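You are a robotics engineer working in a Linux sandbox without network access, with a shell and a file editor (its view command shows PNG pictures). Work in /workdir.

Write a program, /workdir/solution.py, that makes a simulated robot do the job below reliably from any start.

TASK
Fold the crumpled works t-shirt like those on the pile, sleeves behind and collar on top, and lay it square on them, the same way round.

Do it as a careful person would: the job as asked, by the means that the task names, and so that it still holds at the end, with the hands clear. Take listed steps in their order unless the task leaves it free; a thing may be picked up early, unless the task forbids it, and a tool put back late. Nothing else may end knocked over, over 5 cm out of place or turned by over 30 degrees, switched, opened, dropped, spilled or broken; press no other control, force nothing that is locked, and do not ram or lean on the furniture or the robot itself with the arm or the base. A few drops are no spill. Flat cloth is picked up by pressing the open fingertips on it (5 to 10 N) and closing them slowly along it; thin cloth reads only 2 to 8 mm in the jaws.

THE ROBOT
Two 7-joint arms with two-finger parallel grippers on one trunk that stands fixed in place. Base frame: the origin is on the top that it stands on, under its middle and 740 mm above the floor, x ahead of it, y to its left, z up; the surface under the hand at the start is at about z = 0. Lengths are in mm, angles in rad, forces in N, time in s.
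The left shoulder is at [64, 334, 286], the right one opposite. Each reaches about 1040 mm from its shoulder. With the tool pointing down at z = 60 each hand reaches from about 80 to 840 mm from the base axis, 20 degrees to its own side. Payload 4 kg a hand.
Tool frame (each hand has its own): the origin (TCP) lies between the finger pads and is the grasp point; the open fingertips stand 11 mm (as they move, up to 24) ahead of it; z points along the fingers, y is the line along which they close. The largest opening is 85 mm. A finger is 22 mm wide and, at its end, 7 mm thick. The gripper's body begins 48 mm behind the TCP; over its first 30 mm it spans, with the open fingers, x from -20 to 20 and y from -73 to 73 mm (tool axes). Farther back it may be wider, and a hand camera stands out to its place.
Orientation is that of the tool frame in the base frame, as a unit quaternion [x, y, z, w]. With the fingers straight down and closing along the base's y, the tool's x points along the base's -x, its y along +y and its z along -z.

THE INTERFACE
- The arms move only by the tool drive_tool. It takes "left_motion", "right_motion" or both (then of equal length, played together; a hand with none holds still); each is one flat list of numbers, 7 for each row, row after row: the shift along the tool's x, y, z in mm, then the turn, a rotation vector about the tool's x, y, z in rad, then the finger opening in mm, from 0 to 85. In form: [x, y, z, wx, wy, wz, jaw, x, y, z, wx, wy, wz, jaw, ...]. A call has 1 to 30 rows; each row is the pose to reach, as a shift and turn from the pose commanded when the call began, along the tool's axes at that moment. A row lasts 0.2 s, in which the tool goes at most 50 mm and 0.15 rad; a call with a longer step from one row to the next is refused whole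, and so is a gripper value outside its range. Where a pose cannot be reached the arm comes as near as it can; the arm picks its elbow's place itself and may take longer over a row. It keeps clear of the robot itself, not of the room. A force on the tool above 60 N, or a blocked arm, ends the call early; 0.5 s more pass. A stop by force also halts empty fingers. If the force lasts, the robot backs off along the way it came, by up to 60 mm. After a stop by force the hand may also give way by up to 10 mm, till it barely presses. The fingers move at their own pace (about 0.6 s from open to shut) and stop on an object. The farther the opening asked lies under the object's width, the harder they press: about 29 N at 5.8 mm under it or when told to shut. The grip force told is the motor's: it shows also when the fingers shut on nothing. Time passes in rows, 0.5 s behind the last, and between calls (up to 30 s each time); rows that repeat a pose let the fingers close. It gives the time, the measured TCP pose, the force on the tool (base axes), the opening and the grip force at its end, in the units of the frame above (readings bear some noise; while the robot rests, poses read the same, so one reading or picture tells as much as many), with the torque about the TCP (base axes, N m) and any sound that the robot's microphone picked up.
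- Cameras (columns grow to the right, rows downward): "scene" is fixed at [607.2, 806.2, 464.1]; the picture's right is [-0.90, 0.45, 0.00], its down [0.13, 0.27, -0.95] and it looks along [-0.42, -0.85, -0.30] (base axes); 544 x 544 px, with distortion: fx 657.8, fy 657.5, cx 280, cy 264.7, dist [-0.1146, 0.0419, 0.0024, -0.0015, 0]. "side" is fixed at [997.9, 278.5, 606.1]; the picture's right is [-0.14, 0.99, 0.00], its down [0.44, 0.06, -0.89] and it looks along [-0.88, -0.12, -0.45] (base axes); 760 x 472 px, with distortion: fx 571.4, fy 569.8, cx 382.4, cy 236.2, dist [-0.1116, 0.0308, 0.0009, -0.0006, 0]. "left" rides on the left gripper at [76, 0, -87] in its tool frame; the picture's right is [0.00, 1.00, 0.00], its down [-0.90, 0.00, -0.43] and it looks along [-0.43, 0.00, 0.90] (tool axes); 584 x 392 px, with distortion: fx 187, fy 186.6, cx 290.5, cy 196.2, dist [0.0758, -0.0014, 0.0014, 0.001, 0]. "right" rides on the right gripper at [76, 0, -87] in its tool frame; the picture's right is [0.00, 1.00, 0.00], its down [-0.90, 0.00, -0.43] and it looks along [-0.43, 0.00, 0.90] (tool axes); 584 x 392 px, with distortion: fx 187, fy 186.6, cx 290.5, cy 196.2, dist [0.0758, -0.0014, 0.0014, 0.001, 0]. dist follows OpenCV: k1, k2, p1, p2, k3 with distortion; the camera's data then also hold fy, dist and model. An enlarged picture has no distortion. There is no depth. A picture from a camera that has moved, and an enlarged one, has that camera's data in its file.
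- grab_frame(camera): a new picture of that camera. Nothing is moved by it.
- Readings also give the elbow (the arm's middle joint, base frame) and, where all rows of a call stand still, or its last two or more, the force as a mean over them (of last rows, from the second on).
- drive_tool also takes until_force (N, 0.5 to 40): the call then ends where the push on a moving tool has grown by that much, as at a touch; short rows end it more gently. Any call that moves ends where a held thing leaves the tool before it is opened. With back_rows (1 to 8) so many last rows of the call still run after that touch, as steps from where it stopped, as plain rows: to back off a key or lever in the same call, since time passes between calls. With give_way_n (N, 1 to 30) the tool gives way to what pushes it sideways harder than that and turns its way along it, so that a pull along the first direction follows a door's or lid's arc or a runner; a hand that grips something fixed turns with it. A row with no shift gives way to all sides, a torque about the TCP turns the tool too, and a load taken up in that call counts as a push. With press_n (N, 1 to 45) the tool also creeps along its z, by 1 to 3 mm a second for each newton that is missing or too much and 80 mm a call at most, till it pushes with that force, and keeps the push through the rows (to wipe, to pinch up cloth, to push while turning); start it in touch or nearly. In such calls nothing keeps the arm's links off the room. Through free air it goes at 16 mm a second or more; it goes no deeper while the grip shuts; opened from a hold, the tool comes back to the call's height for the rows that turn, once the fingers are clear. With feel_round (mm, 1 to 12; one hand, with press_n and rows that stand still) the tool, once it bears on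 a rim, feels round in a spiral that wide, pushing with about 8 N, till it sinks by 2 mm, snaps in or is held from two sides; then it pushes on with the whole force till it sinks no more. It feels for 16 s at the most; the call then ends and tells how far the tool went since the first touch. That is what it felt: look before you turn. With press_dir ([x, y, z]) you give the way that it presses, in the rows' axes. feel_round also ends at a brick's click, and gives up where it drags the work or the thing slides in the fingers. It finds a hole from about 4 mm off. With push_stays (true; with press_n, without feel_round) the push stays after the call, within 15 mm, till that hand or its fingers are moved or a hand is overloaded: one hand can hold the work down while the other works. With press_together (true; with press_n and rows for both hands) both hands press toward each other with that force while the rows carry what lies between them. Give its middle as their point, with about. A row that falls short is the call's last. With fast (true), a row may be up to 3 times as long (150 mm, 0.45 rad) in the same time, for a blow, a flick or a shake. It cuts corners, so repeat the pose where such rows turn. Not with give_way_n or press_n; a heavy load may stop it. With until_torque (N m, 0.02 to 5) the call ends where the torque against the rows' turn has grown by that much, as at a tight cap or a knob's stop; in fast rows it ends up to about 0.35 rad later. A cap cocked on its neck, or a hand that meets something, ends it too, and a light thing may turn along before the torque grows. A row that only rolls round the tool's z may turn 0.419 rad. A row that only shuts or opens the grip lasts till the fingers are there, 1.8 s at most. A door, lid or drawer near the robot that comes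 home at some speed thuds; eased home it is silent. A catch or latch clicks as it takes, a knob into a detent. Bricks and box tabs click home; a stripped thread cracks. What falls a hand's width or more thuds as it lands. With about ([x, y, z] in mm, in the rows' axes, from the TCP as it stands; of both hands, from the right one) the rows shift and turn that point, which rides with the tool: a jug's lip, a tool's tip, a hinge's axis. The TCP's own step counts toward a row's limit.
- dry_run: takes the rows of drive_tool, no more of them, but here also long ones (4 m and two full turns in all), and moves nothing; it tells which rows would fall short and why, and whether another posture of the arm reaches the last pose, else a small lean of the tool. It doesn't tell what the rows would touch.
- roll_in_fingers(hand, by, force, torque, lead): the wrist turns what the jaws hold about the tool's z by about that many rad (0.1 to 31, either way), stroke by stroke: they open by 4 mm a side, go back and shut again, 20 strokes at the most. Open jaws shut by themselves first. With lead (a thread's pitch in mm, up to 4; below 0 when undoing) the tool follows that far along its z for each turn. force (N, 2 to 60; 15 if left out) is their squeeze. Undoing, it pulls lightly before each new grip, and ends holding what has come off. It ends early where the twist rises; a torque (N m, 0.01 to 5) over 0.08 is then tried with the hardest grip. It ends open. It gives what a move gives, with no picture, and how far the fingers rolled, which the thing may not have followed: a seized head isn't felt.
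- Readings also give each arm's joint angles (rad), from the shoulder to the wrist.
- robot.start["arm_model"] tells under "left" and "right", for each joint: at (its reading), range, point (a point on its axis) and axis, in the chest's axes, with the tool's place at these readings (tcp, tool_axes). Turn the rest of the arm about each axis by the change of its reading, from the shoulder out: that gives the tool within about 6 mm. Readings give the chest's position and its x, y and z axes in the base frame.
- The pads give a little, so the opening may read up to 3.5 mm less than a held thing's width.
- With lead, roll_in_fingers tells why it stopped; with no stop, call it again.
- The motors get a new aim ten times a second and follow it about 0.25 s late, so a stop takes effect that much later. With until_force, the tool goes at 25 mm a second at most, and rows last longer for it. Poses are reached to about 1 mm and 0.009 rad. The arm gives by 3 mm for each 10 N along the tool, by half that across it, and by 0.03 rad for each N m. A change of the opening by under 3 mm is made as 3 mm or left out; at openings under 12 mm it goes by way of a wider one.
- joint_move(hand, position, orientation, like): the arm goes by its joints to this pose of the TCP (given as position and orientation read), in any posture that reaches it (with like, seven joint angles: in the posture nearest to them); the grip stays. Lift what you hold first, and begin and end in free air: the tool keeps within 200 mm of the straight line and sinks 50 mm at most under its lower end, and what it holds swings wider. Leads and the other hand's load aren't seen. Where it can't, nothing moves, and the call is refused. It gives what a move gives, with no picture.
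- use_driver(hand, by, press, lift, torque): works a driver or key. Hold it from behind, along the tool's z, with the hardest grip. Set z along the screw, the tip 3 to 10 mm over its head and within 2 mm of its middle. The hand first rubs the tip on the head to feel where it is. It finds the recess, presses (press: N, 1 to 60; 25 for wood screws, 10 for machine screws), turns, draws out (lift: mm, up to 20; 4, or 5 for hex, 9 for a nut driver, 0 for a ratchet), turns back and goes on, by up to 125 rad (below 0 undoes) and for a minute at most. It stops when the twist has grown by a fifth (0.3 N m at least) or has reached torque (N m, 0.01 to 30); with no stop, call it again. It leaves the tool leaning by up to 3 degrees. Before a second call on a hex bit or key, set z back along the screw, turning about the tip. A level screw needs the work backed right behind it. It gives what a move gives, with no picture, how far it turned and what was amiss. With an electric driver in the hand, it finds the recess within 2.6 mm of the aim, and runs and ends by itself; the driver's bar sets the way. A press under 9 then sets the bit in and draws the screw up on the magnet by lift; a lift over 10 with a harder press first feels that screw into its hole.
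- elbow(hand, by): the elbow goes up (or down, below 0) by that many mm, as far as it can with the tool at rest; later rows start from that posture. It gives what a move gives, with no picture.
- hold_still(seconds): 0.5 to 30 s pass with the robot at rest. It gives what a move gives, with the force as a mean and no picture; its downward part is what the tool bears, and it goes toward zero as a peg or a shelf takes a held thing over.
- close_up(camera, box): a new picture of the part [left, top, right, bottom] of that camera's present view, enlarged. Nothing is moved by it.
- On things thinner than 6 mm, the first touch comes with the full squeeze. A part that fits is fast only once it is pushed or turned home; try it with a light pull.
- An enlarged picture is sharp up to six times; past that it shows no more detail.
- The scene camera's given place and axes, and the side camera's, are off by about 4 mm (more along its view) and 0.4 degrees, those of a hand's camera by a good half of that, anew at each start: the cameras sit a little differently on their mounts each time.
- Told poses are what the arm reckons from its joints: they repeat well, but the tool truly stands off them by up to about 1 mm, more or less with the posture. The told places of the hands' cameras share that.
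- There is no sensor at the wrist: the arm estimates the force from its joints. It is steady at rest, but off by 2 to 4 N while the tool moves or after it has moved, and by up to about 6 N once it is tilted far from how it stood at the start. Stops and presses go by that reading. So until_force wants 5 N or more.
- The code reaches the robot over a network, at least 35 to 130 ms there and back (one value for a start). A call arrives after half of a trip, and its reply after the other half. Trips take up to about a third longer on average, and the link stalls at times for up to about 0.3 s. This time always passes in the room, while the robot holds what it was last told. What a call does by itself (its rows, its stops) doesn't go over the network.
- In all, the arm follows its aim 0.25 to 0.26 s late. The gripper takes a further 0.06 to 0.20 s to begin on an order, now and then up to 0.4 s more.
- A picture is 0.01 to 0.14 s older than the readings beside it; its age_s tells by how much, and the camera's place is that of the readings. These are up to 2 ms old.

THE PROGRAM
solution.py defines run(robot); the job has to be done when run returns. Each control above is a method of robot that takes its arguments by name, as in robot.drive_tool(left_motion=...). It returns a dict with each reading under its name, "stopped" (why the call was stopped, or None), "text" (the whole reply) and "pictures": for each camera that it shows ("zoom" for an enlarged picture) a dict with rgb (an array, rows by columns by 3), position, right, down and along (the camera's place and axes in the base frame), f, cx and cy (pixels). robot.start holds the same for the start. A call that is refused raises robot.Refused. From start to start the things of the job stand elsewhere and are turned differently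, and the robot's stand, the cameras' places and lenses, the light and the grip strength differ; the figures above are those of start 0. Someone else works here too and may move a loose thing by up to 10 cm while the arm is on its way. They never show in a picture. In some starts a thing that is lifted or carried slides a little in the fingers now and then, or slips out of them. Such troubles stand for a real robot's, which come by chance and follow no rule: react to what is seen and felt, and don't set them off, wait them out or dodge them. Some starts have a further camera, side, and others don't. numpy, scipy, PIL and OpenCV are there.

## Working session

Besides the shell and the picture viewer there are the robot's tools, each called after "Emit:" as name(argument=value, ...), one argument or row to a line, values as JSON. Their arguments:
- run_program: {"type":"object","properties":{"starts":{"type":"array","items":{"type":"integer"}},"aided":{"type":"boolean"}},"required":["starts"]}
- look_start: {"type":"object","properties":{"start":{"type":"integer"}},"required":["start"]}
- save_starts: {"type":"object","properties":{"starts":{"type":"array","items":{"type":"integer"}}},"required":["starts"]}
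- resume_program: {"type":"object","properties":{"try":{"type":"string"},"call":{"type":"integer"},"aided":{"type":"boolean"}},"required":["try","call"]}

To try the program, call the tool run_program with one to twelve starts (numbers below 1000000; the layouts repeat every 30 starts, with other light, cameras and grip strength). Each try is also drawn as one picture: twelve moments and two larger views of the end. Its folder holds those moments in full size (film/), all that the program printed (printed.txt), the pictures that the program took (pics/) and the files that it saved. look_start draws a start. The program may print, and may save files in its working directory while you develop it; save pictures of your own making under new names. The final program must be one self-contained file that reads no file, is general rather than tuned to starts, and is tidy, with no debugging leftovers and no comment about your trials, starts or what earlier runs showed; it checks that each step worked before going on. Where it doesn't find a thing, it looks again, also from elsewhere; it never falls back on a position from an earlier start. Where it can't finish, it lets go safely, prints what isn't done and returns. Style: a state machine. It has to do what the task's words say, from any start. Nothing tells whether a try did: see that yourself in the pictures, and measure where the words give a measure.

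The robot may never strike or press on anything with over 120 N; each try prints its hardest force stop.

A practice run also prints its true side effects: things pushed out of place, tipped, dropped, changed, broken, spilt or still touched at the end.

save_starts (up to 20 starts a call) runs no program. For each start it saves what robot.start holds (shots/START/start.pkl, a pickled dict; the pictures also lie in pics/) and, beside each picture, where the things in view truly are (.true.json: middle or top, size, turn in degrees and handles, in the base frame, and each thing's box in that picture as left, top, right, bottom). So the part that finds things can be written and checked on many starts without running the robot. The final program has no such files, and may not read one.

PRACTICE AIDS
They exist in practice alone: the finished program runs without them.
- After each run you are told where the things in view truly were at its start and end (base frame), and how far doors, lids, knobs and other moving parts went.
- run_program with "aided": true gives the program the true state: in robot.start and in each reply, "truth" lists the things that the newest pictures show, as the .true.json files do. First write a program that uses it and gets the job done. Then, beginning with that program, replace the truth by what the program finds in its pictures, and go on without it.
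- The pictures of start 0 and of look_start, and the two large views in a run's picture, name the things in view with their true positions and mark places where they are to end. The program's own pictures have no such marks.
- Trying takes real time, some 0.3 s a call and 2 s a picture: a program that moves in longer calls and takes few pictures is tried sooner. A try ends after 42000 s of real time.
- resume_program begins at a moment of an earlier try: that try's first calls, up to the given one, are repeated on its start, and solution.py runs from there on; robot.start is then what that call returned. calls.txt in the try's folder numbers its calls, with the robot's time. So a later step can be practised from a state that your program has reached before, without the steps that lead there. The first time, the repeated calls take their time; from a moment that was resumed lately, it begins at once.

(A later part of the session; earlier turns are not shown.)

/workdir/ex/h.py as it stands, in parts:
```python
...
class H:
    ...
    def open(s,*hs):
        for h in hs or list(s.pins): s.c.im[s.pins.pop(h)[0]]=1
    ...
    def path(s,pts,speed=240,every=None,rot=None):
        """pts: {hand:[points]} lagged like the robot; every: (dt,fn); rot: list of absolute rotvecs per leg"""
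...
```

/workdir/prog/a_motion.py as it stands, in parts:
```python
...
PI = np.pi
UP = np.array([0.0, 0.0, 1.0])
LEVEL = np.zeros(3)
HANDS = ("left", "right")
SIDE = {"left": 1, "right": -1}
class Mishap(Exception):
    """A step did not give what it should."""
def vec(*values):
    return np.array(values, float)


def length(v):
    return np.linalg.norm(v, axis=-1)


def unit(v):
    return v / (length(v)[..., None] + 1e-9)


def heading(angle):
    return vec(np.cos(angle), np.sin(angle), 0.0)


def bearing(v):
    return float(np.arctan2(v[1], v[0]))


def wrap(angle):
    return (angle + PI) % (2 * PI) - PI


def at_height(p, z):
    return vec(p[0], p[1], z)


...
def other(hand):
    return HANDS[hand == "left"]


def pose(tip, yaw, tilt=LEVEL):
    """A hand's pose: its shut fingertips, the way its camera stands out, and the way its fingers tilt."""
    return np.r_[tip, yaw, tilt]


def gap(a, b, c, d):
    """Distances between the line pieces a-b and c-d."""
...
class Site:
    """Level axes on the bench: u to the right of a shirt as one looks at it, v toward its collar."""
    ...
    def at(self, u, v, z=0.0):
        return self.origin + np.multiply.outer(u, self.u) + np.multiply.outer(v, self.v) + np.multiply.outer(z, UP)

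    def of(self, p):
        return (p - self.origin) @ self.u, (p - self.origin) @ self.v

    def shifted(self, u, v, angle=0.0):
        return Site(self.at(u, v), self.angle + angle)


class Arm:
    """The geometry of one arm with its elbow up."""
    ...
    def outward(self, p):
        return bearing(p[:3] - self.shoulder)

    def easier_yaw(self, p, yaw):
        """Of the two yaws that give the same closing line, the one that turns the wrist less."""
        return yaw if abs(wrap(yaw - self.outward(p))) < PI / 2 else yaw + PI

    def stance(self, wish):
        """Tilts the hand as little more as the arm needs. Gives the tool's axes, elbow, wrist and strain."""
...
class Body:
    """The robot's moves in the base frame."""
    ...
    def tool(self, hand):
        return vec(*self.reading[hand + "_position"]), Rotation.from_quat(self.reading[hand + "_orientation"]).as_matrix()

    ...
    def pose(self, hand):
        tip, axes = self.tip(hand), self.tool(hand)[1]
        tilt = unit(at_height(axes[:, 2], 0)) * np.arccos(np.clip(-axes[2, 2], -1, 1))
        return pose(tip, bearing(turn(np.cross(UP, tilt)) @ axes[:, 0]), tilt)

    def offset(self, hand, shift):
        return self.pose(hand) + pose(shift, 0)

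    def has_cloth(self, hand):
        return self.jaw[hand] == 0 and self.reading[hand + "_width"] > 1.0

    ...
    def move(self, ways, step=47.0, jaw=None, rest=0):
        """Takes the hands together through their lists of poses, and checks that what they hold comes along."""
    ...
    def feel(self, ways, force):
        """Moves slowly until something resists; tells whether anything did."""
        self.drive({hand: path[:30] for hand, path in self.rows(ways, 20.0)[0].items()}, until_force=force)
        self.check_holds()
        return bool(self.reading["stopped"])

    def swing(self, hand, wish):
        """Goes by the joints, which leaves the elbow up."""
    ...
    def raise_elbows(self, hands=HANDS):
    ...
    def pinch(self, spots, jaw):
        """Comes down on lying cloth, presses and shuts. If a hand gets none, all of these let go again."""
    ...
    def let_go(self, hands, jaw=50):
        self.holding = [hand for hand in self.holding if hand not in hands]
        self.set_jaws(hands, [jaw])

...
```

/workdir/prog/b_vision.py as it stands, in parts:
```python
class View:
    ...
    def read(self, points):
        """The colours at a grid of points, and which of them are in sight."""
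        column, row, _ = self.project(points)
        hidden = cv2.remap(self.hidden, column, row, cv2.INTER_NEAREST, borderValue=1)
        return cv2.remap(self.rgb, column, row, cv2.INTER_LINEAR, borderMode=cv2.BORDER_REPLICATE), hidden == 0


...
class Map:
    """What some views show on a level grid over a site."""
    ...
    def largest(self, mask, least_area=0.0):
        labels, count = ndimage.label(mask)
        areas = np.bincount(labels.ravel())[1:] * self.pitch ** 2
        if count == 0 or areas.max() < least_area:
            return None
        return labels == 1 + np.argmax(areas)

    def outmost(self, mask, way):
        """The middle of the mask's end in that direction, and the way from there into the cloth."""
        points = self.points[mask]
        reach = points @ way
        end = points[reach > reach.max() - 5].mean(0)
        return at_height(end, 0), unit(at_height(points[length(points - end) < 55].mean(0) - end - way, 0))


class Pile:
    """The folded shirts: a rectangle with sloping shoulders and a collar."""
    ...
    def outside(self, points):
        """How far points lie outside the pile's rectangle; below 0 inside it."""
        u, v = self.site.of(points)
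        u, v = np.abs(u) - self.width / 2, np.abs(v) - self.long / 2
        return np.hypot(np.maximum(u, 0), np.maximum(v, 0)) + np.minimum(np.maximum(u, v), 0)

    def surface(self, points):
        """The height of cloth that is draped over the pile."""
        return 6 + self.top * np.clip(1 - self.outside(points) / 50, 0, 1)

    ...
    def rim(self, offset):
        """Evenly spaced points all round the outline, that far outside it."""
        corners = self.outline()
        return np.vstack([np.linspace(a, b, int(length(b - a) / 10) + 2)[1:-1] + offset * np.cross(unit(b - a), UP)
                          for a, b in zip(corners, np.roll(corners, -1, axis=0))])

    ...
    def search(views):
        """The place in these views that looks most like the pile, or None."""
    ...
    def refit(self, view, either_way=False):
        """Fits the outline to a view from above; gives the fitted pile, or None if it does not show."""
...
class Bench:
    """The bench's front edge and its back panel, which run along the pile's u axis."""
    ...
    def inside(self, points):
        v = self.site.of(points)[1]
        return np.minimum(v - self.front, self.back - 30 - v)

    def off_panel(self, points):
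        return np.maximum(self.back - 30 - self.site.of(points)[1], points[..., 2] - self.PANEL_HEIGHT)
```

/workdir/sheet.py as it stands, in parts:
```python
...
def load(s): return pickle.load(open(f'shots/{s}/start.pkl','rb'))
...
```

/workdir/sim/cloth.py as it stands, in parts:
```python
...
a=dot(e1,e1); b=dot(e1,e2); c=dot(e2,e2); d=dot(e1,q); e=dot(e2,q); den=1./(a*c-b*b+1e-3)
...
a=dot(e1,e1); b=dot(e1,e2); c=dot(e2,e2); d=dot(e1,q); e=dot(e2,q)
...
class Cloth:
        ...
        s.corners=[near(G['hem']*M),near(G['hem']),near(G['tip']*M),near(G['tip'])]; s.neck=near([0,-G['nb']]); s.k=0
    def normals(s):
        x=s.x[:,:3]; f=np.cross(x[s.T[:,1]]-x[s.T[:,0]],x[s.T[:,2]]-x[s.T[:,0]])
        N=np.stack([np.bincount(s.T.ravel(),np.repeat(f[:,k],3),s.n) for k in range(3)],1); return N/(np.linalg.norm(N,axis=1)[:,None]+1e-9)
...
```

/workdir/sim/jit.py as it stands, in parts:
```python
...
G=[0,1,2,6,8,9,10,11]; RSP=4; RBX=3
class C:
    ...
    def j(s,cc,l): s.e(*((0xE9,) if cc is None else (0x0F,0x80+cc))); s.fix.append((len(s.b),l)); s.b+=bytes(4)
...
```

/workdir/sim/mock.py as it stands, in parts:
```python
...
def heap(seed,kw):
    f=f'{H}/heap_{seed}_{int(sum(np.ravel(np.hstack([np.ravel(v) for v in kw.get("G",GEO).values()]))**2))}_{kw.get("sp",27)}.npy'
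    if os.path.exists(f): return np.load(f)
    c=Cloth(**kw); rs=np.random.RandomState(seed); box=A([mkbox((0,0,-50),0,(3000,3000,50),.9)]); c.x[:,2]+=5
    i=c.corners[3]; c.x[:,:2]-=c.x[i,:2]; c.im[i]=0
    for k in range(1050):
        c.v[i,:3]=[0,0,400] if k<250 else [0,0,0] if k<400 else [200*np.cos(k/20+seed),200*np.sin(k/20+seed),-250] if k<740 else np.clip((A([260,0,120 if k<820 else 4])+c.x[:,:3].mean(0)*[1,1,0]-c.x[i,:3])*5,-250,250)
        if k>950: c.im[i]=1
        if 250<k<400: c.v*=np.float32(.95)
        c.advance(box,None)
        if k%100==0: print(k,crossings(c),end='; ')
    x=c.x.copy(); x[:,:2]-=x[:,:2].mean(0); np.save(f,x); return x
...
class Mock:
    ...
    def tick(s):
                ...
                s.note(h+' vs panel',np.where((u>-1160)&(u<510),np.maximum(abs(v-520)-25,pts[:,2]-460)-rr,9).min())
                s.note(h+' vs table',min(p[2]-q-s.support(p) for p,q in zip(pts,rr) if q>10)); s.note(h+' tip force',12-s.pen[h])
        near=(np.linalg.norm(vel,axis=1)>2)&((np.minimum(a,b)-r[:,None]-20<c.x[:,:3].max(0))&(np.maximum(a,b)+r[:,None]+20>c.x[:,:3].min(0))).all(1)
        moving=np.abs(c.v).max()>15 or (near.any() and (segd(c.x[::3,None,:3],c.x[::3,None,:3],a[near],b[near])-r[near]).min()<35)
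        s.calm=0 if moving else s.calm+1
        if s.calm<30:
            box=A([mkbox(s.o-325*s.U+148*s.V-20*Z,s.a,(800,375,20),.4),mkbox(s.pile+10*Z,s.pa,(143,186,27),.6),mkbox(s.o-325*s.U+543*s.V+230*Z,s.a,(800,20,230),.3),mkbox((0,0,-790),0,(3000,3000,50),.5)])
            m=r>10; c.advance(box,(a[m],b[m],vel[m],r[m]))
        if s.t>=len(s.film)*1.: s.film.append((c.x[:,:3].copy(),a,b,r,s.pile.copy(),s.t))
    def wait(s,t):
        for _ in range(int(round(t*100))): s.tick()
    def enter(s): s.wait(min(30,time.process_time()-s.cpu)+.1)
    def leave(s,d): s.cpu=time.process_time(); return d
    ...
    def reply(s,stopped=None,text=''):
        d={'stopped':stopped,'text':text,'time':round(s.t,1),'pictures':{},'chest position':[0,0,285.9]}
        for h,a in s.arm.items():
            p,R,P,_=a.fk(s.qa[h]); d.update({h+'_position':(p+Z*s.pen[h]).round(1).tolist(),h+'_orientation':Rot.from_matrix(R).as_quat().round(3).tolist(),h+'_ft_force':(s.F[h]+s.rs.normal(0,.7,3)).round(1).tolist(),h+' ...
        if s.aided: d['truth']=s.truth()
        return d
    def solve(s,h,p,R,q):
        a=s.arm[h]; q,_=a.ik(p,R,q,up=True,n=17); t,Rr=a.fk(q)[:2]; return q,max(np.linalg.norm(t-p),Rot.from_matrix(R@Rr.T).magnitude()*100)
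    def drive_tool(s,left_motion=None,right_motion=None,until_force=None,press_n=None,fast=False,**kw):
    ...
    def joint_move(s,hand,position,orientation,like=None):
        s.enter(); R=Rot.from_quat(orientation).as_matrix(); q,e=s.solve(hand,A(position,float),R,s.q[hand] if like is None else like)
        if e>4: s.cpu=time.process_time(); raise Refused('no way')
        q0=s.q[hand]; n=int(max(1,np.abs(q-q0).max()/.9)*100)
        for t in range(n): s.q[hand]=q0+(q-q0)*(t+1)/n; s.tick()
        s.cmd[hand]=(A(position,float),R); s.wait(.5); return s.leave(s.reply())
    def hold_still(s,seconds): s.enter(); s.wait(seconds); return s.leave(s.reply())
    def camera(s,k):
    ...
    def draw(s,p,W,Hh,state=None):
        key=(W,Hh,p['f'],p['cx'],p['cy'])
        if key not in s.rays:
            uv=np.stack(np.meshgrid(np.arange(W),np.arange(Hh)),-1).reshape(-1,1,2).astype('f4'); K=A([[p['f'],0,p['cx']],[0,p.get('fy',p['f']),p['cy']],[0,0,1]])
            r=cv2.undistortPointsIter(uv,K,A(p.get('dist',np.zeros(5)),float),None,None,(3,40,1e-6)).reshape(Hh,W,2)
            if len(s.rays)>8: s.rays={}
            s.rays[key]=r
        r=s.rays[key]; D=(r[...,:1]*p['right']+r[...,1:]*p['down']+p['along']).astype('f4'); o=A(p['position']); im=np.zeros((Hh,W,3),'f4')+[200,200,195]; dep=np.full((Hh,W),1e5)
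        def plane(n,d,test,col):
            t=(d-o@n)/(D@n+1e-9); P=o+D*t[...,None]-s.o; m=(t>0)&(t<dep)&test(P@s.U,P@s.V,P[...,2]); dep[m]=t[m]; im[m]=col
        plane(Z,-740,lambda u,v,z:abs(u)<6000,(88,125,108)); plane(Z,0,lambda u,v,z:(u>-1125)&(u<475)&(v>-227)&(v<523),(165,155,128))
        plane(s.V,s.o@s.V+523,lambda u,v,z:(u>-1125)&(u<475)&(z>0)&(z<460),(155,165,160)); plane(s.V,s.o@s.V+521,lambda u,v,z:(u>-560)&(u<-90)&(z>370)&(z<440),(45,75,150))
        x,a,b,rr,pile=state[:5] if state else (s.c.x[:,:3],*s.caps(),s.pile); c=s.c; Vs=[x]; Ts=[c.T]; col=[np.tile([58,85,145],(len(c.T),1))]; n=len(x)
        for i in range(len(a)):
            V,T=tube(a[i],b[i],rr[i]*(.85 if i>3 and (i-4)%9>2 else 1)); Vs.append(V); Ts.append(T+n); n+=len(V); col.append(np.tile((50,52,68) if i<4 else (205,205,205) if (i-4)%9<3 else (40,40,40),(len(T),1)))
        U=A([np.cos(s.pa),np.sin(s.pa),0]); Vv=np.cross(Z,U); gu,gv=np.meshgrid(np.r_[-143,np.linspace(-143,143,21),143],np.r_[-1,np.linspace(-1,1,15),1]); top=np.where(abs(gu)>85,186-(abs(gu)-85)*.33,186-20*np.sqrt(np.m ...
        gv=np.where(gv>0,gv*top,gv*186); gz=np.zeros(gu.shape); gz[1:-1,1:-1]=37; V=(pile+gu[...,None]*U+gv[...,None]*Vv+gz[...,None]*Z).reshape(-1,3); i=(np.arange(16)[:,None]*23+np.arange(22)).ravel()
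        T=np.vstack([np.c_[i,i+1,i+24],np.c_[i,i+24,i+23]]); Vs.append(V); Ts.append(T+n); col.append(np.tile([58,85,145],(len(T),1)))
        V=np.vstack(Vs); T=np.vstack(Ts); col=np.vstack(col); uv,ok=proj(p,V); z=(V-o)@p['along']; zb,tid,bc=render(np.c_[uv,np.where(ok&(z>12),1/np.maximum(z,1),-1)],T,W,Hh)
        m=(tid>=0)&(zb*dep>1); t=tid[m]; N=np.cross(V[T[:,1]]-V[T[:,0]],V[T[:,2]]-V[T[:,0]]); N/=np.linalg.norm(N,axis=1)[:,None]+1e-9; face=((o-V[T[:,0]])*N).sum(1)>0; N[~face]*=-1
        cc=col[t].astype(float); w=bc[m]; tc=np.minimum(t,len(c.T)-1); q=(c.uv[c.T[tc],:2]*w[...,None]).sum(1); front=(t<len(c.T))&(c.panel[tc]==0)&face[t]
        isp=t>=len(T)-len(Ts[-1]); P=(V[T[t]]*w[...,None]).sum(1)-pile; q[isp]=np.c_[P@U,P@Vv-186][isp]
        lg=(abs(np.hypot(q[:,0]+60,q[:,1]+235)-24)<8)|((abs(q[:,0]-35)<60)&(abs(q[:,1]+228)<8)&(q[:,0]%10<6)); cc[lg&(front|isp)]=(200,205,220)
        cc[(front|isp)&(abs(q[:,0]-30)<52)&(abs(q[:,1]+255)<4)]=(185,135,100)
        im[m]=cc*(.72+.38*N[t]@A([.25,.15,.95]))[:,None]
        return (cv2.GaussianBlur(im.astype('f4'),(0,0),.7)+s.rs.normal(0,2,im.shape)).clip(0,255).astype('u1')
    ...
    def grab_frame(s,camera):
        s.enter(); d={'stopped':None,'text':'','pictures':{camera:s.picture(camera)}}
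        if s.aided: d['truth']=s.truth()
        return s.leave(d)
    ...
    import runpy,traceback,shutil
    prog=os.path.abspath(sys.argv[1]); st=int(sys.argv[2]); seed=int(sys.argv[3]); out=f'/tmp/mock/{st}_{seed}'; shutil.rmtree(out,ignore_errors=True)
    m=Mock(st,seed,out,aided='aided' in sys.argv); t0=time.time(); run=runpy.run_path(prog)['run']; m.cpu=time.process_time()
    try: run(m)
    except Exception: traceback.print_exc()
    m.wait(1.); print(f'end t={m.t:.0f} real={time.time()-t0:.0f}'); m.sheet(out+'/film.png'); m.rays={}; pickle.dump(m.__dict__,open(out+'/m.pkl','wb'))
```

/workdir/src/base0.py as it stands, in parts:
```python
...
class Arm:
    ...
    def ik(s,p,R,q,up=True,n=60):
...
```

```bash
cd /workdir/prog; cat > c_job.py <<'EOF'


class Shirt:
    """The measures of the t-shirt, in mm."""

    HALF_BODY = 225.0
    DIAGONAL = 740.0          # between the pinches at a sleeve's tip and at the opposite corner of the hem
    SPAN = 690.0              # between the pinches at the tips of both sleeves
    LOBE = 420.0              # how far the free sleeve hangs under the diagonal
    LOBE_SHARE = 0.72         # where it hangs, from the held sleeve to the held hem
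    HEM_DROP = 495.0          # how far the hem hangs under the held sleeves
    LOWER_PART = 300.0        # from the hem to the cross fold
    COLLAR_DROP = 340.0       # how far the collar hangs under the held cross fold
    SLEEVE_DROP = 490.0       # how far the far sleeve hangs under the held side fold


AHEAD, ACROSS = heading(0.0), heading(PI / 2)


class Job:
    """The state machine: each state does one step, checks it and gives the next state."""

    TIME_LIMIT = 700.0
    MISHAP_LIMIT = 8
    HANG_HEIGHT = 810.0
    HALF_FOLD_AT = (-115.0, -190.0)

    def __init__(self, robot):
        self.body = Body(robot)
        self.arms = self.body.arms
        self.bench = self.home = self.pile = self.station = None
        self.picks = 0
        self.sleeve_hand = None
        self.undone = ["the shirt is not folded and on the pile"]

    def run(self):
        state, mishaps = self.survey, 0
        while state:
            try:
                state = state()
            except (Mishap, self.body.robot.Refused) as mishap:
                print("Set back:", mishap)
                mishaps += 1
                closing = state in (self.give_up, self.return_pile, self.finish)
                state = (None if state == self.finish else self.finish) if closing else self.recover
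            late = self.body.reading["time"] > self.TIME_LIMIT or mishaps > self.MISHAP_LIMIT
            if late and state in (self.recover, self.pick_up, self.take_lowest):
                state = self.give_up
        print("Not done: " + "; ".join(self.undone) if self.undone else "The shirt lies folded on the pile.")

    # Room and reach

    def room(self, points, pile=None):
        """The distance from points on the bench to the nearest edge or thing."""
        fixtures = [(LEVEL, 95)] + [(at_height(arm.shoulder, 0), 50) for arm in self.arms.values()]
        return np.minimum.reduce([self.bench.inside(points), (pile or self.pile).outside(points),
                                  *(length((points - centre)[..., :2]) - radius for centre, radius in fixtures)])

    def reach(self, hand, points):
        """How far points lie inside the ring in which that hand can pinch upright."""
        distance = length((points - self.arms[hand].shoulder)[..., :2])
        return np.minimum(distance - 245, 770 - distance)

    def ease(self, poses):
        """The least margin of these poses of the hands: of reach, and from the robot and the back panel."""
        margins, links = [], []
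        for hand, wish in poses.items():
            axes, elbow, _, strain = self.arms[hand].stance(wish)
            starts, ends = self.arms[hand].links(wish[:3], axes, elbow)
            links.append((starts[:, None], ends[:, None]))
            margins += [np.min(gap(*links[-1], *Body.MAST) - Arm.RADII[:, None] - Body.MAST_RADII),
                        np.min(self.bench.off_panel(np.linspace(starts, ends, 5)) - Arm.RADII), 100 - 3000 * strain]
        if len(links) == 2:
            margins.append(np.min(gap(*links[0], links[1][0][:, 0], links[1][1][:, 0]) - Arm.RADII[:, None] - Arm.RADII))
        return min(margins)

    def ease_of(self, ways):
        return min(self.ease(dict(zip(ways, poses))) for poses in zip(*ways.values()))

    def best_spot(self, merit):
        points = Site(LEVEL, 0.0).at(*np.mgrid[220:601:10, -400:401:10].reshape(2, -1))
        return points[np.argmax(merit(points))]

    def waiting(self, hand):
        """A pose out on the hand's own side."""
        arm = self.arms[hand]
        poses = [pose(at_height(arm.shoulder + 390 * heading(angle), 330), angle) for angle in SIDE[hand] * vec(0.35, 0.1, -0.15)]
        return max(poses, key=lambda wish: min(self.ease({hand: wish}), 60))

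    def hands_along(self, way):
        """The hands in their order along that direction."""
        return sorted(HANDS, key=lambda hand: self.arms[hand].shoulder @ way)

    def upright(self, hand, tip, closing, tilt=LEVEL):
        """A pose whose fingers close along the given direction."""
        return pose(tip, self.arms[hand].easier_yaw(tip, bearing(closing) + PI / 2), tilt)

    def facing(self, hand, tip, way, tilt=LEVEL):
        """A pose with the camera that way, as nearly as the wrist allows."""
        out = self.arms[hand].outward(tip)
        return pose(tip, out + np.clip(wrap(bearing(way) - out), -2.6, 2.6), tilt)

    def overhead(self, hand, centre, wide_way, height=440.0):
        """A pose from which the hand's camera sees the bench round a point."""
        wish = self.upright(hand, at_height(centre, height), wide_way)
        for _ in range(3):
            axes = self.arms[hand].stance(wish)[0]
            eye, sight = wish[:3] + axes @ (76, 0, -111), axes @ (-0.09, 0, 1)
            wish[:2] += 0.6 * (centre - eye + sight * eye[2] / sight[2])[:2]
        return wish

    def nearest_hand(self, point):
        return max((hand for hand in HANDS if hand not in self.body.holding), key=lambda hand: self.reach(hand, point))

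    def fixed_views(self):
        return [self.body.view(camera) for camera in ("scene", "side") if camera in self.body.robot.start["pictures"]]

    # The ways of the three drapes

    def spread_ways(self, pile, span=Shirt.SPAN):
        """Lays the shirt over the pile, hem first, and ends with the sleeves as far apart as there is room."""
        site, hem = pile.site, 10 - pile.long / 2
        for last in np.arange(span / 2, 190, -25):
            stops = [(span / 2 - 8, hem - 10, Shirt.HEM_DROP + pile.top + 50, 0), (span / 2 - 8, hem - 10, Shirt.HEM_DROP + pile.top, 0),
                     (span / 2 - 8, hem + 330, Shirt.HEM_DROP + pile.top - 330, 0.5), (last, hem + 450, 75, 0.8)]
            ways = {hand: [self.upright(hand, site.at(side * u, v, z), site.v, tilt * site.v) for u, v, z, tilt in stops]
                    for side, hand in zip((-1, 1), self.hands_along(site.u))}
            if self.ease({hand: way[-1] for hand, way in ways.items()}) > 20:
                break
        return ways

    def half_fold_ways(self, pile, span=2 * Shirt.HALF_BODY - 30):
        """Lays the shirt down collar first, so that its lower part comes to lie underneath."""
        site, ways = pile.site.shifted(*self.HALF_FOLD_AT), {}
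        for side, hand in zip((-1, 1), self.hands_along(site.u)):
            fold = site.at(side * span / 2, 0)
            tips = [site.at(side * span / 2, 350, Shirt.COLLAR_DROP + pile.top + 40), site.at(side * span / 2, 350, Shirt.COLLAR_DROP + 12),
                    fold + (12 + pile.surface(fold)) * UP]
            ways[hand] = [self.upright(hand, tip, site.v) for tip in tips]
        return ways

    def side_fold_ways(self, pile, span=250.0):
        """Lays the far sleeve and side on the pile, and the shirt's front back over them."""
        site, half, ways = pile.site, pile.width / 2, {}
        stops = [(half - 245, Shirt.SLEEVE_DROP + 55, 0), (half - 245, Shirt.SLEEVE_DROP + 5, 0), (half - 5, 250, 0.6), (0, 118, 0.6), (8 - half, 26, 0.6)]
        for along, hand in zip((22, 22 + span), self.hands_along(site.v)):
            ways[hand] = [pose(site.at(u, along - pile.long / 2, pile.top + z), bearing(-site.v), tilt * site.u) for u, z, tilt in stops]
        return ways

    def choose_station(self):
        """Where the pile has to stand for both hands to work on it: at home if that will do."""
        site = self.home.site
        distance = max(length((site.at(self.home.width / 2, 22 - self.home.long / 2) - arm.shoulder)[:2]) for arm in self.arms.values())
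        shift = 0.0 if 940 < distance < 1015 else 970 - distance
        return Pile(site.shifted(shift, 0), self.home.width, self.home.long, self.home.top)

    # Steps that several states use

    def look_at_pile(self, either_way=False):
        """Measures where the pile stands; gives the view."""
        site = self.pile.site
        hand = self.nearest_hand(site.origin)
        for height, wide_way in ((420, site.v), (470, site.u)):
            self.body.move({hand: [self.overhead(hand, site.origin, wide_way, height)]}, jaw=85)
            view = self.body.view(hand)
            pile = self.pile.refit(view, either_way)
            if pile:
                self.pile = pile
                return view
        raise Mishap("the pile does not show where it was")

    def push_pile(self, goal):
        """Slides the pile there with two fingertips at its side, and looks whether it has come."""
        for _ in range(4):
            site = self.pile.site
            u, v = site.of(goal.origin)
            if max(abs(u), abs(v)) < 18:
                return True
            way, distance, half = (np.sign(u) * site.u, abs(u), self.pile.width / 2) if abs(u) > abs(v) else (np.sign(v) * site.v, abs(v), self.pile.long / 2)
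            hand = self.nearest_hand(site.origin + (distance / 2 - half) * way)
            tilt = 0.6 * (way @ heading(self.arms[hand].outward(site.origin - half * way)) > 0.3)
            start = site.origin - (half + 11 - 15 * tilt) * way + UP
            wish = self.upright(hand, start, np.cross(UP, way), tilt * way)
            self.body.move({hand: [wish + pose(200 * UP - 30 * way, 0), wish + pose(-30 * way, 0)]}, jaw=85)
            self.body.move({hand: [wish + pose(distance * way, 0)]}, step=22)
            self.body.move({hand: [wish + pose((distance - 35) * way, 0), wish + pose((distance - 35) * way + 200 * UP, 0)]})
            self.pile.site = Site(site.origin + distance * way, site.angle)
            self.look_at_pile()
        return False

    def loose_cloth(self, chart):
        """The largest piece of cloth on the bench beside the pile."""
        mask = chart.largest(chart.cloth & (self.pile.outside(chart.points) > 22) & (self.bench.inside(chart.points) > -20), 2500)
        if mask is None:
            raise Mishap("no cloth shows where the shirt should lie")
        return mask

    def pinch_tip(self, hand, guess, way, height=270.0):
        """Looks for the end of the lying cloth in that direction and pinches it; gives where it lay."""
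        for _ in range(3):
            self.body.move({hand: [self.facing(hand, at_height(guess + 20 * way, height), way)]}, jaw=85)
            chart = Map([self.body.view(hand)], Site(guess, bearing(way)), (-260, 240), (-190, 190))
            tip, inward = chart.outmost(self.loose_cloth(chart), way)
            if length(tip - guess) < 150 or self.room(tip) < 25:
                if self.room(tip + 20 * inward) < 25 or self.reach(hand, tip + 20 * inward) < -60:
                    raise Mishap("the tip of the cloth lies out of reach")
                if self.body.pinch({hand: self.facing(hand, tip + 20 * inward, -inward)}, 45):
                    return tip
            guess = tip
        raise Mishap("the fingers got no hold of the tip")

    def stretch(self, longest):
        """Draws the held cloth taut; gives the distance between the hands then."""
        left, right = map(self.body.tip, HANDS)
        pull = unit(left - right) * (longest - length(left - right)) / 2
        self.body.feel({hand: [self.body.offset(hand, SIDE[hand] * pull)] for hand in HANDS}, 6)
        return length(self.body.tip("left") - self.body.tip("right"))

    def look_down(self, hand, centre, wide_way):
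        """Lifts both open hands off the cloth and looks at it with one."""
        body, idle = self.body, other(hand)
        clear = {h: body.offset(h, 130 * UP - 30 * body.tool(h)[1][:, 2]) for h in HANDS}
        body.move({hand: [clear[hand], self.overhead(hand, centre, wide_way)], idle: [clear[idle], self.waiting(idle)]}, jaw=85)
        body.raise_elbows()
        return body.view(hand)

    # States

    def survey(self):
        """Finds the pile, its height and the bench's edges."""
        body = self.body
        body.move({hand: [body.offset(hand, (500 - body.tip(hand)[2]) * UP)] for hand in HANDS})
        views = self.fixed_views()
        for angles in ((-0.3, 0.5), (1.3,), (2.1,)):
            for hand in HANDS:
                for angle in SIDE[hand] * vec(*angles):
                    body.swing(hand, pose(at_height(self.arms[hand].shoulder + 370 * heading(angle), 540), angle, 0.3 * heading(angle)))
                    views.append(body.view(hand))
            self.pile = Pile.search(views)
            if self.pile:
                break
        else:
            self.undone.append("no pile was found")
            return self.finish
        views.append(self.look_at_pile(either_way=True))
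        site = self.pile.site
        hand = self.nearest_hand(site.origin)
        for wide_way in (site.u, site.v):
            body.move({hand: [self.overhead(hand, site.at(-150, 230), wide_way, 520)]})
            views.append(body.view(hand))
        self.bench = Bench(views, self.pile)
        wish = self.upright(hand, site.at(0, 0, 100), site.u)
        body.move({hand: [wish + pose(200 * UP, 0), wish]}, jaw=0)
        if body.feel({hand: [wish - pose(90 * UP, 0)]}, 6):
            self.pile.top = body.tip(hand)[2]
        body.move({hand: [wish + pose(200 * UP, 0)]}, jaw=85)
        self.look_at_pile()
        self.home = Pile(self.pile.site, self.pile.width, self.pile.long, self.pile.top)
        self.station = self.choose_station()
        self.sleeve_hand = self.hands_along(self.pile.site.u)[0]
        for hand in HANDS:
            body.swing(hand, self.waiting(hand))
        return self.pick_up

    def pick_up(self):
        """Pinches the lying shirt at a tip of its rim."""
        body, hand, site = self.body, self.sleeve_hand, self.pile.site
        spot = self.best_spot(lambda points: np.minimum.reduce([self.room(points), *(self.reach(h, points) for h in HANDS)]))
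        body.move({hand: [self.overhead(hand, spot, site.u)], other(hand): [self.waiting(other(hand))]}, jaw=85)
        chart = Map([body.view(hand), body.view(other(hand)), *self.fixed_views()], site, (-900, 450), (self.bench.front, self.bench.back), 4.0, 15.0)
        mask = self.loose_cloth(chart)
        for angle in (-0.5, 0.3, -1.3, 1.1, -2.1, 1.9, PI):
            way = heading(site.angle + angle)
            tip, _ = chart.outmost(mask, way)
            if self.room(tip) > 35 and self.reach(hand, tip) > -20:
                break
        else:
            raise Mishap("the shirt lies out of reach")
        self.pinch_tip(hand, tip, way)
        self.picks = 0
        return self.take_lowest

    def take_lowest(self):
        """Hangs the shirt from one hand, trails its lowest tip on the bench and pinches that with the other."""
        body = self.body
        holder, = body.holding
        taker, way = other(holder), SIDE[holder] * ACROSS
        spot = self.best_spot(lambda points: np.minimum.reduce(
            [margin for shift in (-100, 100) for p in [points + shift * way] for margin in (self.room(p, self.station), self.reach(taker, p) + 80)]))
        hang = self.facing(holder, spot - 190 * way + self.HANG_HEIGHT * UP, AHEAD)
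        body.move({holder: [body.offset(holder, 200 * UP), hang], taker: [self.waiting(taker)]}, jaw=85, rest=2)
        if length(self.pile.site.origin - self.station.site.origin) > 30:
            self.push_pile(self.station.site)
            body.move({taker: [self.waiting(taker)]})
        body.move({holder: [self.facing(holder, spot + 320 * way + 500 * UP, AHEAD)]})
        body.raise_elbows()
        tip = self.pinch_tip(taker, spot, -way)
        hung = body.tip(holder)[2] + 0.69 * length((body.tip(holder) - tip)[:2])
        self.picks += 1
        if self.picks >= 2 and hung > Shirt.DIAGONAL - 50:
            return self.take_sleeve
        body.let_go([holder])
        return self.take_lowest

    def take_sleeve(self):
        """With the diagonal held, trails the free sleeve on the bench; the hand that has the hem changes to it."""
        body = self.body
        spot = self.best_spot(lambda points: np.minimum.reduce(
            [self.room(points), self.room(points - 120 * AHEAD), points[:, 0] - 250, *(self.reach(h, points) + 40 for h in HANDS)]))
        for _ in range(2):
            hem_hand = other(self.sleeve_hand)
            way, span = SIDE[hem_hand] * ACROSS, 0.95 * Shirt.DIAGONAL
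            places = {hem_hand: 1 - Shirt.LOBE_SHARE, self.sleeve_hand: -Shirt.LOBE_SHARE}
            stops = [(50, Shirt.LOBE + 130), (50, Shirt.LOBE + 40), (-170, Shirt.LOBE - 170)]
            ways = {hand: [self.facing(hand, spot + x * AHEAD + share * span * way + z * UP, SIDE[hand] * ACROSS, -0.5 * SIDE[hand] * ACROSS)
                           for x, z in stops] for hand, share in places.items()}
            body.move({hand: [body.offset(hand, max(0, 300 - body.tip(hand)[2]) * UP), path[0]] for hand, path in ways.items()}, rest=2)
            body.move({hand: path[1:] for hand, path in ways.items()})
            chart = Map([body.view(hand) for hand in HANDS], Site(spot - 170 * AHEAD, 0.0), (30, 330), (-480, 480), 3.0)
            lobe = self.loose_cloth(chart)
            apex, _ = chart.outmost(lobe, AHEAD)
            if (apex - spot) @ way > (0.5 - Shirt.LOBE_SHARE) * span:
                break
            self.sleeve_hand = hem_hand
        else:
            raise Mishap("no sleeve hangs under the diagonal")
        corner = unit(AHEAD + 0.7 * way)
        tip, _ = chart.outmost(lobe, corner)
        body.move({hem_hand: [self.facing(hem_hand, at_height(body.tip(hem_hand) - 90 * way, 170), way)]})
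        body.let_go([hem_hand])
        body.move({hem_hand: [body.offset(hem_hand, 100 * UP)]})
        self.pinch_tip(hem_hand, tip, corner)
        return self.spread

    def spread(self):
        """Draws the shirt out between its sleeves and lays it over the pile."""
        body = self.body
        tops = {hand: way[0] for hand, way in self.spread_ways(self.pile, Shirt.SPAN - 50).items()}
        body.move({hand: [body.offset(hand, max(0, 400 - body.tip(hand)[2]) * UP), top] for hand, top in tops.items()})
        span = self.stretch(Shirt.SPAN + 70)
        if abs(span - Shirt.SPAN) > 60:
            raise Mishap("the hands do not hold both sleeves")
        body.raise_elbows()
        body.move(self.spread_ways(self.pile, span), step=40)
        body.let_go(HANDS)
        return self.fold_across

    def find_seams(self, view):
        """The places on the side seams where the cross fold ends."""
        site, places = self.pile.site, []
        chart = Map([view], site, (-360, 360), (-280, 260))
        shirt = chart.largest(chart.cloth, 100000)
        for side in (-1, 1):
            edge = np.where(shirt, side * chart.u, 0).max(1) if shirt is not None else 0 * chart.v[:, 0]
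            beside = chart.v[:, 0][ndimage.minimum_filter1d(edge, 9) > self.pile.width / 2 + 22]
            if len(beside) < 100 or beside[0] > -60:
                raise Mishap("the shirt does not lie open over the pile")
            v = beside[0] - 8 + Shirt.LOWER_PART
            places.append(site.at(side * (np.median(edge[np.abs(chart.v[:, 0] - v) < 20]) - 14), v))
        return places

    def fold_across(self):
        """Lifts the shirt by its side seams and lays it down with its lower part underneath."""
        body, site = self.body, self.pile.site
        hands = self.hands_along(site.u)
        for _ in range(3):
            seams = self.find_seams(self.look_down(hands[1], site.at(0, -20), site.u))
            spots = {hand: self.upright(hand, seam, site.v) for hand, seam in zip(hands, seams)}
            body.move({hand: [spot + pose(250 * UP, 0)] for hand, spot in spots.items()})
            if body.pinch(spots, 50):
                break
        else:
            raise Mishap("the fingers got no hold of the side seams")
        ways = self.half_fold_ways(self.pile, min(length(seams[0] - seams[1]), 400))
        body.move({hand: [body.offset(hand, 250 * UP), way[0]] for hand, way in ways.items()})
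        self.fold_span = self.stretch(2 * Shirt.HALF_BODY + 20) - 8
        body.move(self.half_fold_ways(self.pile, self.fold_span), step=36)
        body.let_go(HANDS, 40)
        return self.fold_sides

    def find_logo(self, chart):
        """The points of the print on the shirt's front, or None."""
        inner = ndimage.binary_erosion(chart.cloth, iterations=6)
        if not inner.any():
            return None
        red = chart.rgb[..., 0]
        bright = inner & (red > 1.9 * np.median(red[inner]) + 10)
        words = chart.largest(ndimage.binary_dilation(bright, iterations=6), 5000)
        return None if words is None else words & bright

    def fold_sides(self):
        """Lifts the halved shirt by a side fold and lays it on the pile with both sides and sleeves behind."""
        body, site = self.body, self.pile.site.shifted(*self.HALF_FOLD_AT)
        hands, half = self.hands_along(site.v), self.pile.width / 2
        for _ in range(3):
            view = self.look_down(hands[1], site.at(-70, 150), site.u)
            chart = Map([view], site, (-400, 240), (-80, 400), height=self.pile.surface)
            logo = self.find_logo(chart)
            if logo is None:
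                self.sleeve_hand = other(self.sleeve_hand)
                raise Mishap("the shirt lies front down")
            u = np.clip(np.percentile(chart.u[logo], 1) + 95, -30, 30) - half
            fold = np.min(chart.v[chart.largest(chart.cloth) & (np.abs(chart.u - u) < 12)])
            spots = {hand: pose(site.at(u, fold + along), bearing(-site.v)) for hand, along in zip(hands, (22, 268))}
            body.move({hand: [spot + pose(250 * UP, 0)] for hand, spot in spots.items()})
            if body.pinch(spots, 50):
                break
        else:
            raise Mishap("the fingers got no hold of the side fold")
        ways = self.side_fold_ways(self.pile)
        body.move({hand: [body.offset(hand, 300 * UP), way[0]] for hand, way in ways.items()}, rest=3)
        body.move({hand: way[1:] for hand, way in ways.items()}, step=30)
        body.let_go(HANDS, 28)
        body.move({hand: [body.offset(hand, -50 * body.tool(hand)[1][:, 2])] for hand in HANDS}, step=25)
        return self.inspect

    def inspect(self):
        """Compares the folded shirt with the pile under it."""
        site = self.pile.site
        view = self.look_down(self.nearest_hand(site.origin), site.origin, site.v)
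        chart = Map([view], site, (-300, 300), (-330, 330), height=self.pile.top + 15)
        if self.find_logo(chart) is not None:
            self.undone = []
        return self.return_pile

    def recover(self):
        """Goes on from one hand that still has the shirt, or else from the shirt as it lies."""
        body = self.body
        if self.home is None:
            return self.survey
        body.holding = [hand for hand in body.holding if body.has_cloth(hand)][:1]
        free = [hand for hand in HANDS if hand not in body.holding]
        body.let_go(free)
        body.move({hand: [body.offset(hand, max(0, 250 - body.tip(hand)[2]) * UP)] for hand in free})
        self.picks = 1
        return self.take_lowest if body.holding else self.pick_up

    def give_up(self):
        """Puts the shirt down on the bench."""
        body = self.body
        if body.holding:
            spot = self.best_spot(self.room)
            body.let_go(body.holding[1:] or [other(body.holding[0])])
            hand, = body.holding
            body.move({other(hand): [self.waiting(other(hand))], hand: [self.facing(hand, spot + 600 * UP, AHEAD)]})
            body.move({hand: [self.facing(hand, spot + 110 * UP, AHEAD)]})
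            body.let_go([hand])
        return self.return_pile if self.home else self.finish

    def return_pile(self):
        if length(self.pile.site.origin - self.home.site.origin) > 30 and not self.push_pile(self.home.site):
            self.undone.append("the pile is not back in its place")
        return self.finish

    def finish(self):
        """Opens the hands and lifts them clear."""
        body = self.body
        body.holding = []
        body.move({hand: [body.offset(hand, max(0, 330 - body.tip(hand)[2]) * UP)] for hand in HANDS}, jaw=85)
        return None


def run(robot):
    Job(robot).run()
EOF
cat > d_debug.py <<'EOF'


# ---------------- development wrapper ----------------
def run(robot):
    import sys, time, traceback, functools
    mock = hasattr(robot, 'film')
    if not mock:
        sys.stdout = open('log.txt', 'w', buffering=1)
    np.set_printoptions(precision=2, suppress=True, linewidth=200)
    t0 = time.time(); T = {}; count = [0]
    def absorb(d):
        for t in d.get('truth') or []:
            if t['name'] == 'works t-shirt': T['s'] = t
            elif t['name'].startswith('folded') and t['centre'][2] > 20: T['p'] = t
    class Proxy:
        Refused = robot.Refused; start = robot.start
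        def __getattr__(self, name):
            def call(**kw):
                try: d = getattr(robot, name)(**kw)
                except robot.Refused as e:
                    print('   REFUSED', name, e); raise
                count[0] += 1; absorb(d)
                if name in ('grab_frame', 'close_up'):
                    s = T.get('s'); print(f"   #{count[0]} pic {kw['camera']}", *((s['own_corners'], s['neck'], s.get('lies_open'), s['top_z'], T.get('p', {}).get('centre'), T.get('p', {}).get('yaw')) if s and d.get('truth') else ()))
                    return d
                opts = {k: v for k, v in kw.items() if k in ('press_n', 'until_force', 'hand', 'by')}; n = len(kw.get('left_motion') or kw.get('right_motion') or []) // 7
                line = f"   #{count[0]} {name[:5]} {n} {opts or ''} t={d['time']} real={time.time()-t0:.0f}"
                for h in HANDS:
                    if h + '_motion' in kw or kw.get('hand') == h:
                        p = vec(*d[h + '_position']) + 24 * Rotation.from_quat(d[h + '_orientation']).as_matrix()[:, 2]; q = d[h + '_joint angles']
                        line += f" | {h[0]} {p.round().astype(int).tolist()} w{d[h+'_width']} F{np.round(d[h+'_ft_force']).astype(int).tolist()} q{np.round(q,1).tolist()}"
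                print(line)
                if d['stopped']: print('      STOP', d['stopped'])
                for l in d['text'].split('\n'):
                    if l and not l.startswith(('time', 'left', 'right', 'chest', 'truth', 'stopped', 'stops so far')): print('      text:', l[:250])
                if DEV['spy'] and not mock and name == 'drive_tool' and job.body.holding and n > 9 and 'until_force' not in kw:
                    self.grab_frame(camera='side' if 'side' in robot.start['pictures'] else 'scene')
                return d
            return call
    def show(x):
        if isinstance(x, Pile): return f'Pile({x.site.origin[:2]},{np.degrees(x.site.angle):.1f},{x.width:.0f}x{x.long:.0f},{x.top:.0f})'
        if isinstance(x, (list, tuple)): return '(' + ', '.join(map(show, x)) + ')'
        if isinstance(x, dict): return '{' + ', '.join(f'{k}: {show(v)}' for k, v in x.items()) + '}'
        if isinstance(x, np.ndarray): return str(x) if x.size < 10 else f'<{x.sum()}>'
        if isinstance(x, float): return f'{x:.1f}'
        return getattr(x, '__name__', None) or (str(x) if isinstance(x, (str, int, bool, type(None), np.bool_)) else type(x).__name__)
    def spy(cls, name, state=False):
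        f = getattr(cls, name)
        @functools.wraps(f)
        def g(*a, **k):
            if state:
                print(f"== {name} t={job.body.reading['time']} sleeve_hand={job.sleeve_hand} picks={job.picks} holding={job.body.holding} pile={show(job.pile)}")
                if job.body.reading['time'] > DEV['cap'] and name not in ('finish', 'inspect', 'return_pile', 'fold_sides', 'fold_across') or name in DEV['stop']: raise KeyboardInterrupt
                if mock: robot.mark(name)
            r = f(*a, **k)
            if not state: print(f'  {name}{show(a[1:])} -> {show(r)}')
            return r
        setattr(cls, name, g)
    for name in STATES: spy(Job, name, True)
    for cls, names in ((Job, SPIED), (Body, 'pinch'), (Pile, 'refit'), (Map, 'outmost')):
        for name in names.split(): spy(cls, name)
    job = Job(Proxy()); absorb(robot.start)
    variant = int(robot.start['pictures']['left']['rgb'].astype(int).sum())
    try:
        prepare(job, variant, robot)
        job.run()
    except KeyboardInterrupt: print('CAPPED')
    except Exception: traceback.print_exc(file=sys.stdout)
    if job.bench: print('bench', job.bench.front, job.bench.back, 'home', show(job.home), 'station', show(job.station))


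STATES = 'survey pick_up take_lowest take_sleeve spread fold_across fold_sides inspect recover give_up return_pile finish'.split()
SPIED = 'best_spot pinch_tip stretch find_seams find_logo push_pile'
DEV = dict(cap=330, spy=True, stop=())


def prepare(job, variant, robot):
    if hasattr(robot, 'prepare'): robot.prepare(job, globals())
EOF
cat > ../build.sh <<'EOF'
#!/bin/bash
cd /workdir/prog; cat a_motion.py b_vision.py c_job.py > final.py; cat final.py d_debug.py > dev.py
EOF
chmod +x ../build.sh; ../build.sh; cd ..; python3 - <<'EOF'
import re
s=open('sim/mock.py').read()
s=s.replace('kw.get("sp",27)','kw.get("sp",24)')
s=s.replace("q,_=a.ik(p,R,q,up=True,n=17)","q,_=a.ik(p,R,q,up=up,n=40 if up else 12)").replace("def solve(s,h,p,R,q):","def solve(s,h,p,R,q,up=False):")
s=s.replace("s.q[hand] if like is None else like)","s.q[hand] if like is None else like,True)")
s=s.replace("    def hold_still(","""    def elbow(s,hand,by):
        s.enter(); p,R=s.cmd[hand]; a=s.arm[hand]
        for k in range(8):
            q0=s.q[hand]; q1,_=a.ik(p,R,q0,up=True,n=16); q1,_=a.ik(p,R,q1,up=False,n=8)
            for t in range(20): s.q[hand]=q0+(q1-q0)*(t+1)/20; s.tick()
        s.wait(.5); return s.leave(s.reply())
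    def mark(s,name):
        s.marks=getattr(s,'marks',[])+[(name,s.t)]
        d={k:v for k,v in s.__dict__.items() if k not in('rays','film','start','job','prepare')}; j=s.job
        d['J']=dict(home=j.home and (j.home.site.origin,j.home.site.angle),pile=j.pile and (j.pile.site.origin,j.pile.site.angle),station=j.station and (j.station.site.origin,j.station.site.angle),
            holding=list(j.body.holding),jaw=dict(j.body.jaw),bench=j.bench and (j.bench.front,j.bench.back),rest={k:v for k,v in j.__dict__.items() if isinstance(v,(str,int,float))},state=name)
        c=s.cpu; t=time.process_time(); pickle.dump(d,open(f'{s.out}/s{len(s.marks):02d}_{name}.pkl','wb')); s.cpu+=time.process_time()-t
    def prepare(s,job,G):
        s.job=job
        for kv in os.environ.get('SET','').split(';'):
            if kv: exec(kv,G,dict(job=job,m=s))
        if os.environ.get('FROM'):
            d=s.saved; J=d.pop('J'); out=s.out; s.__dict__.update(d); s.out=out; s.film=[]; s.f0=s.t; s.warn={}
            for k in('home','pile','station'): setattr(job,k,G['Pile'](G['Site'](*J[k])))
            job.bench=G['Bench'].__new__(G['Bench']); job.bench.site=job.home.site; job.bench.front,job.bench.back=J['bench']; job.__dict__.update(J['rest'])
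            job.body.holding=J['holding']; job.body.jaw=J['jaw']; job.body.reading=s.reply(); job.survey=getattr(job,J['state']); s.cpu=time.process_time()
    def hold_still(""")
s=s.replace("if s.t>=len(s.film)*1.:","if s.t>=getattr(s,'f0',0)+len(s.film)*.5:")
s=s.replace("h+'_width':round(s.jaw[h],1)","h+'_width':round(s.jaw[h],1)")
s=s.replace("143","139").replace("186","179")
s=s.replace("lg=(abs(np.hypot(q[:,0]+60,q[:,1]+235)-24)<8)|((abs(q[:,0]-35)<60)&(abs(q[:,1]+228)<8)&(q[:,0]%10<6))","lg=(abs(np.hypot(q[:,0]+62,q[:,1]+200)-28)<6)|((abs(q[:,0]-37)<60)&(abs(q[:,1]+188)<9)&(q[:,0]%10<6))").replace("(abs(q[:,1]+255)<4)","(abs(q[:,1]+220)<5)")
s=s.replace("top=np.where(abs(gu)>85,179-(abs(gu)-85)*.33,179-20*np.sqrt(np.maximum(0,1-(gu/85)**2)))","top=np.where(abs(gu)>70,179-(abs(gu)-70)*.5,179-15*np.sqrt(np.maximum(0,1-(gu/70)**2)))")
s=s.replace("""out=f'/tmp/mock/{st}_{seed}'; shutil""","""out=f'/tmp/mock/{st}_{seed}'+os.environ.get('TAG',''); saved=pickle.load(open(os.environ['FROM'],'rb')) if os.environ.get('FROM') else None; shutil""").replace("t0=time.time(); run=runpy","m.saved=saved; t0=time.time(); run=runpy")
s=s.replace("m.rays={}; pickle.dump","m.rays={}; m.job=m.saved=None; pickle.dump")
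s=s.replace("if k not in('rays','film','start','job','prepare')","if k not in('rays','film','start','job','prepare','saved')")
open('sim/mock.py','w').write(s)
c=open('sim/cloth.py').read()
c=c.replace("    def normals(s):","""    def __getstate__(s): return {k:v for k,v in s.__dict__.items() if k not in('vt','ee','ci','cd')}
    def __setstate__(s,d): s.__dict__.update(d); s.vt=np.zeros(4*100000,'i4'); s.ee=np.zeros(4*200000,'i4'); s.ci=np.zeros(4*40000,'i4'); s.cd=np.zeros((3*40000,4),'f4')
    def normals(s):""")
open('sim/cloth.py','w').write(c)
EOF
rm -f sim/heap_*; (timeout 560 python3 sim/mock.py prog/dev.py 7 0 aided > /tmp/m7.txt 2>&1 & timeout 560 python3 sim/mock.py prog/dev.py 1 1 aided > /tmp/m1.txt 2>&1; wait); cut -c1-230 /tmp/m7.txt | head -120
```

```text
0 0; 100 0; 200 0; 300 0; 400 0; 500 0; 600 0; 700 0; 800 0; 900 0; 1000 0; == survey t=0.0 sleeve_hand=None picks=0 holding=[] pile=None
   #1 drive 5  t=1.6 real=0 | l [478, 259, 499] w85.0 F[0, 0, 1] q[-0.5, 0.5, -1.5, 0.9, 0.6, 2.0, 2.5] | r [442, -128, 499] w85.0 F[-1, 0, 1] q[0.1, 0.3, -0.6, 0.9, 0.2, 1.9, 2.5]
   #2 pic scene [[85.0, 66.0, 1.0], [322.0, -13.0, 1.0], [95.0, 146.0, 1.0], [442.0, -11.0, 9.0]] [291.0, 162.0, 30.0] 0 116.67460632324219 [530.0, 356.0, 29.0] 46
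   #3 pic side [[85.0, 66.0, 1.0], [322.0, -13.0, 1.0], [95.0, 146.0, 1.0], [442.0, -11.0, 9.0]] [291.0, 162.0, 30.0] 0 116.67460632324219 [530.0, 356.0, 29.0] 46
   #4 joint 0 {'hand': 'left'} t=5.3 real=1 | l [414, 221, 540] w85.0 F[0, 0, 0] q[0.3, -0.0, -0.0, 1.1, -0.0, 1.8, 0.0]
   #5 pic left [[85.0, 66.0, 1.0], [322.0, -13.0, 1.0], [95.0, 146.0, 1.0], [442.0, -11.0, 9.0]] [291.0, 162.0, 30.0] 0 116.67460632324219 [530.0, 356.0, 29.0] 46
   #6 joint 0 {'hand': 'left'} t=7.0 real=2 | l [385, 506, 540] w85.0 F[-1, 0, 0] q[-0.5, -0.0, 0.0, 1.1, -0.0, 1.8, 0.0]
   #7 pic left [[85.0, 66.0, 1.0], [322.0, -13.0, 1.0], [95.0, 146.0, 1.0], [442.0, -11.0, 9.0]] [291.0, 162.0, 30.0] 0 116.67460632324219 [530.0, 356.0, 29.0] 46
   #8 joint 0 {'hand': 'right'} t=10.5 real=2 | r [413, -221, 540] w85.0 F[1, 0, -1] q[0.3, -0.0, -0.0, 1.1, -0.0, 1.8, 0.0]
   #9 pic right [[85.0, 66.0, 1.0], [322.0, -13.0, 1.0], [95.0, 146.0, 1.0], [442.0, -11.0, 9.0]] [291.0, 162.0, 30.0] 0 116.67460632324219 [530.0, 356.0, 29.0] 46
   #10 joint 0 {'hand': 'right'} t=12.2 real=3 | r [385, -506, 540] w85.0 F[0, -1, 0] q[-0.5, -0.0, 0.0, 1.1, -0.0, 1.8, 0.0]
   #11 pic right [[85.0, 66.0, 1.0], [322.0, -13.0, 1.0], [95.0, 146.0, 1.0], [442.0, -11.0, 9.0]] [291.0, 162.0, 30.0] 0 116.67460632324219 [530.0, 356.0, 29.0] 46
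   #12 drive 6  t=14.2 real=3 | l [521, 334, 420] w85.0 F[0, 0, -1] q[-0.1, 0.4, -0.2, 0.9, 0.1, 1.8, -0.8]
   #13 pic left [[85.0, 66.0, 1.0], [322.0, -13.0, 1.0], [95.0, 146.0, 1.0], [442.0, -11.0, 9.0]] [291.0, 162.0, 30.0] 0 116.67460632324219 [530.0, 356.0, 29.0] 46
  refit(View, True) -> Pile([529.94 355.51],46.0,280x360,38)
!! t=17.0 left falls short by 9 in row 11 [-0.26 -0.44  0.05  1.39  0.05  2.01  1.1 ]
   #14 drive 12  t=17.7 real=4 | l [186, 389, 521] w85.0 F[-1, 0, 0] q[-0.3, -0.4, 0.0, 1.4, 0.0, 2.0, 1.1]
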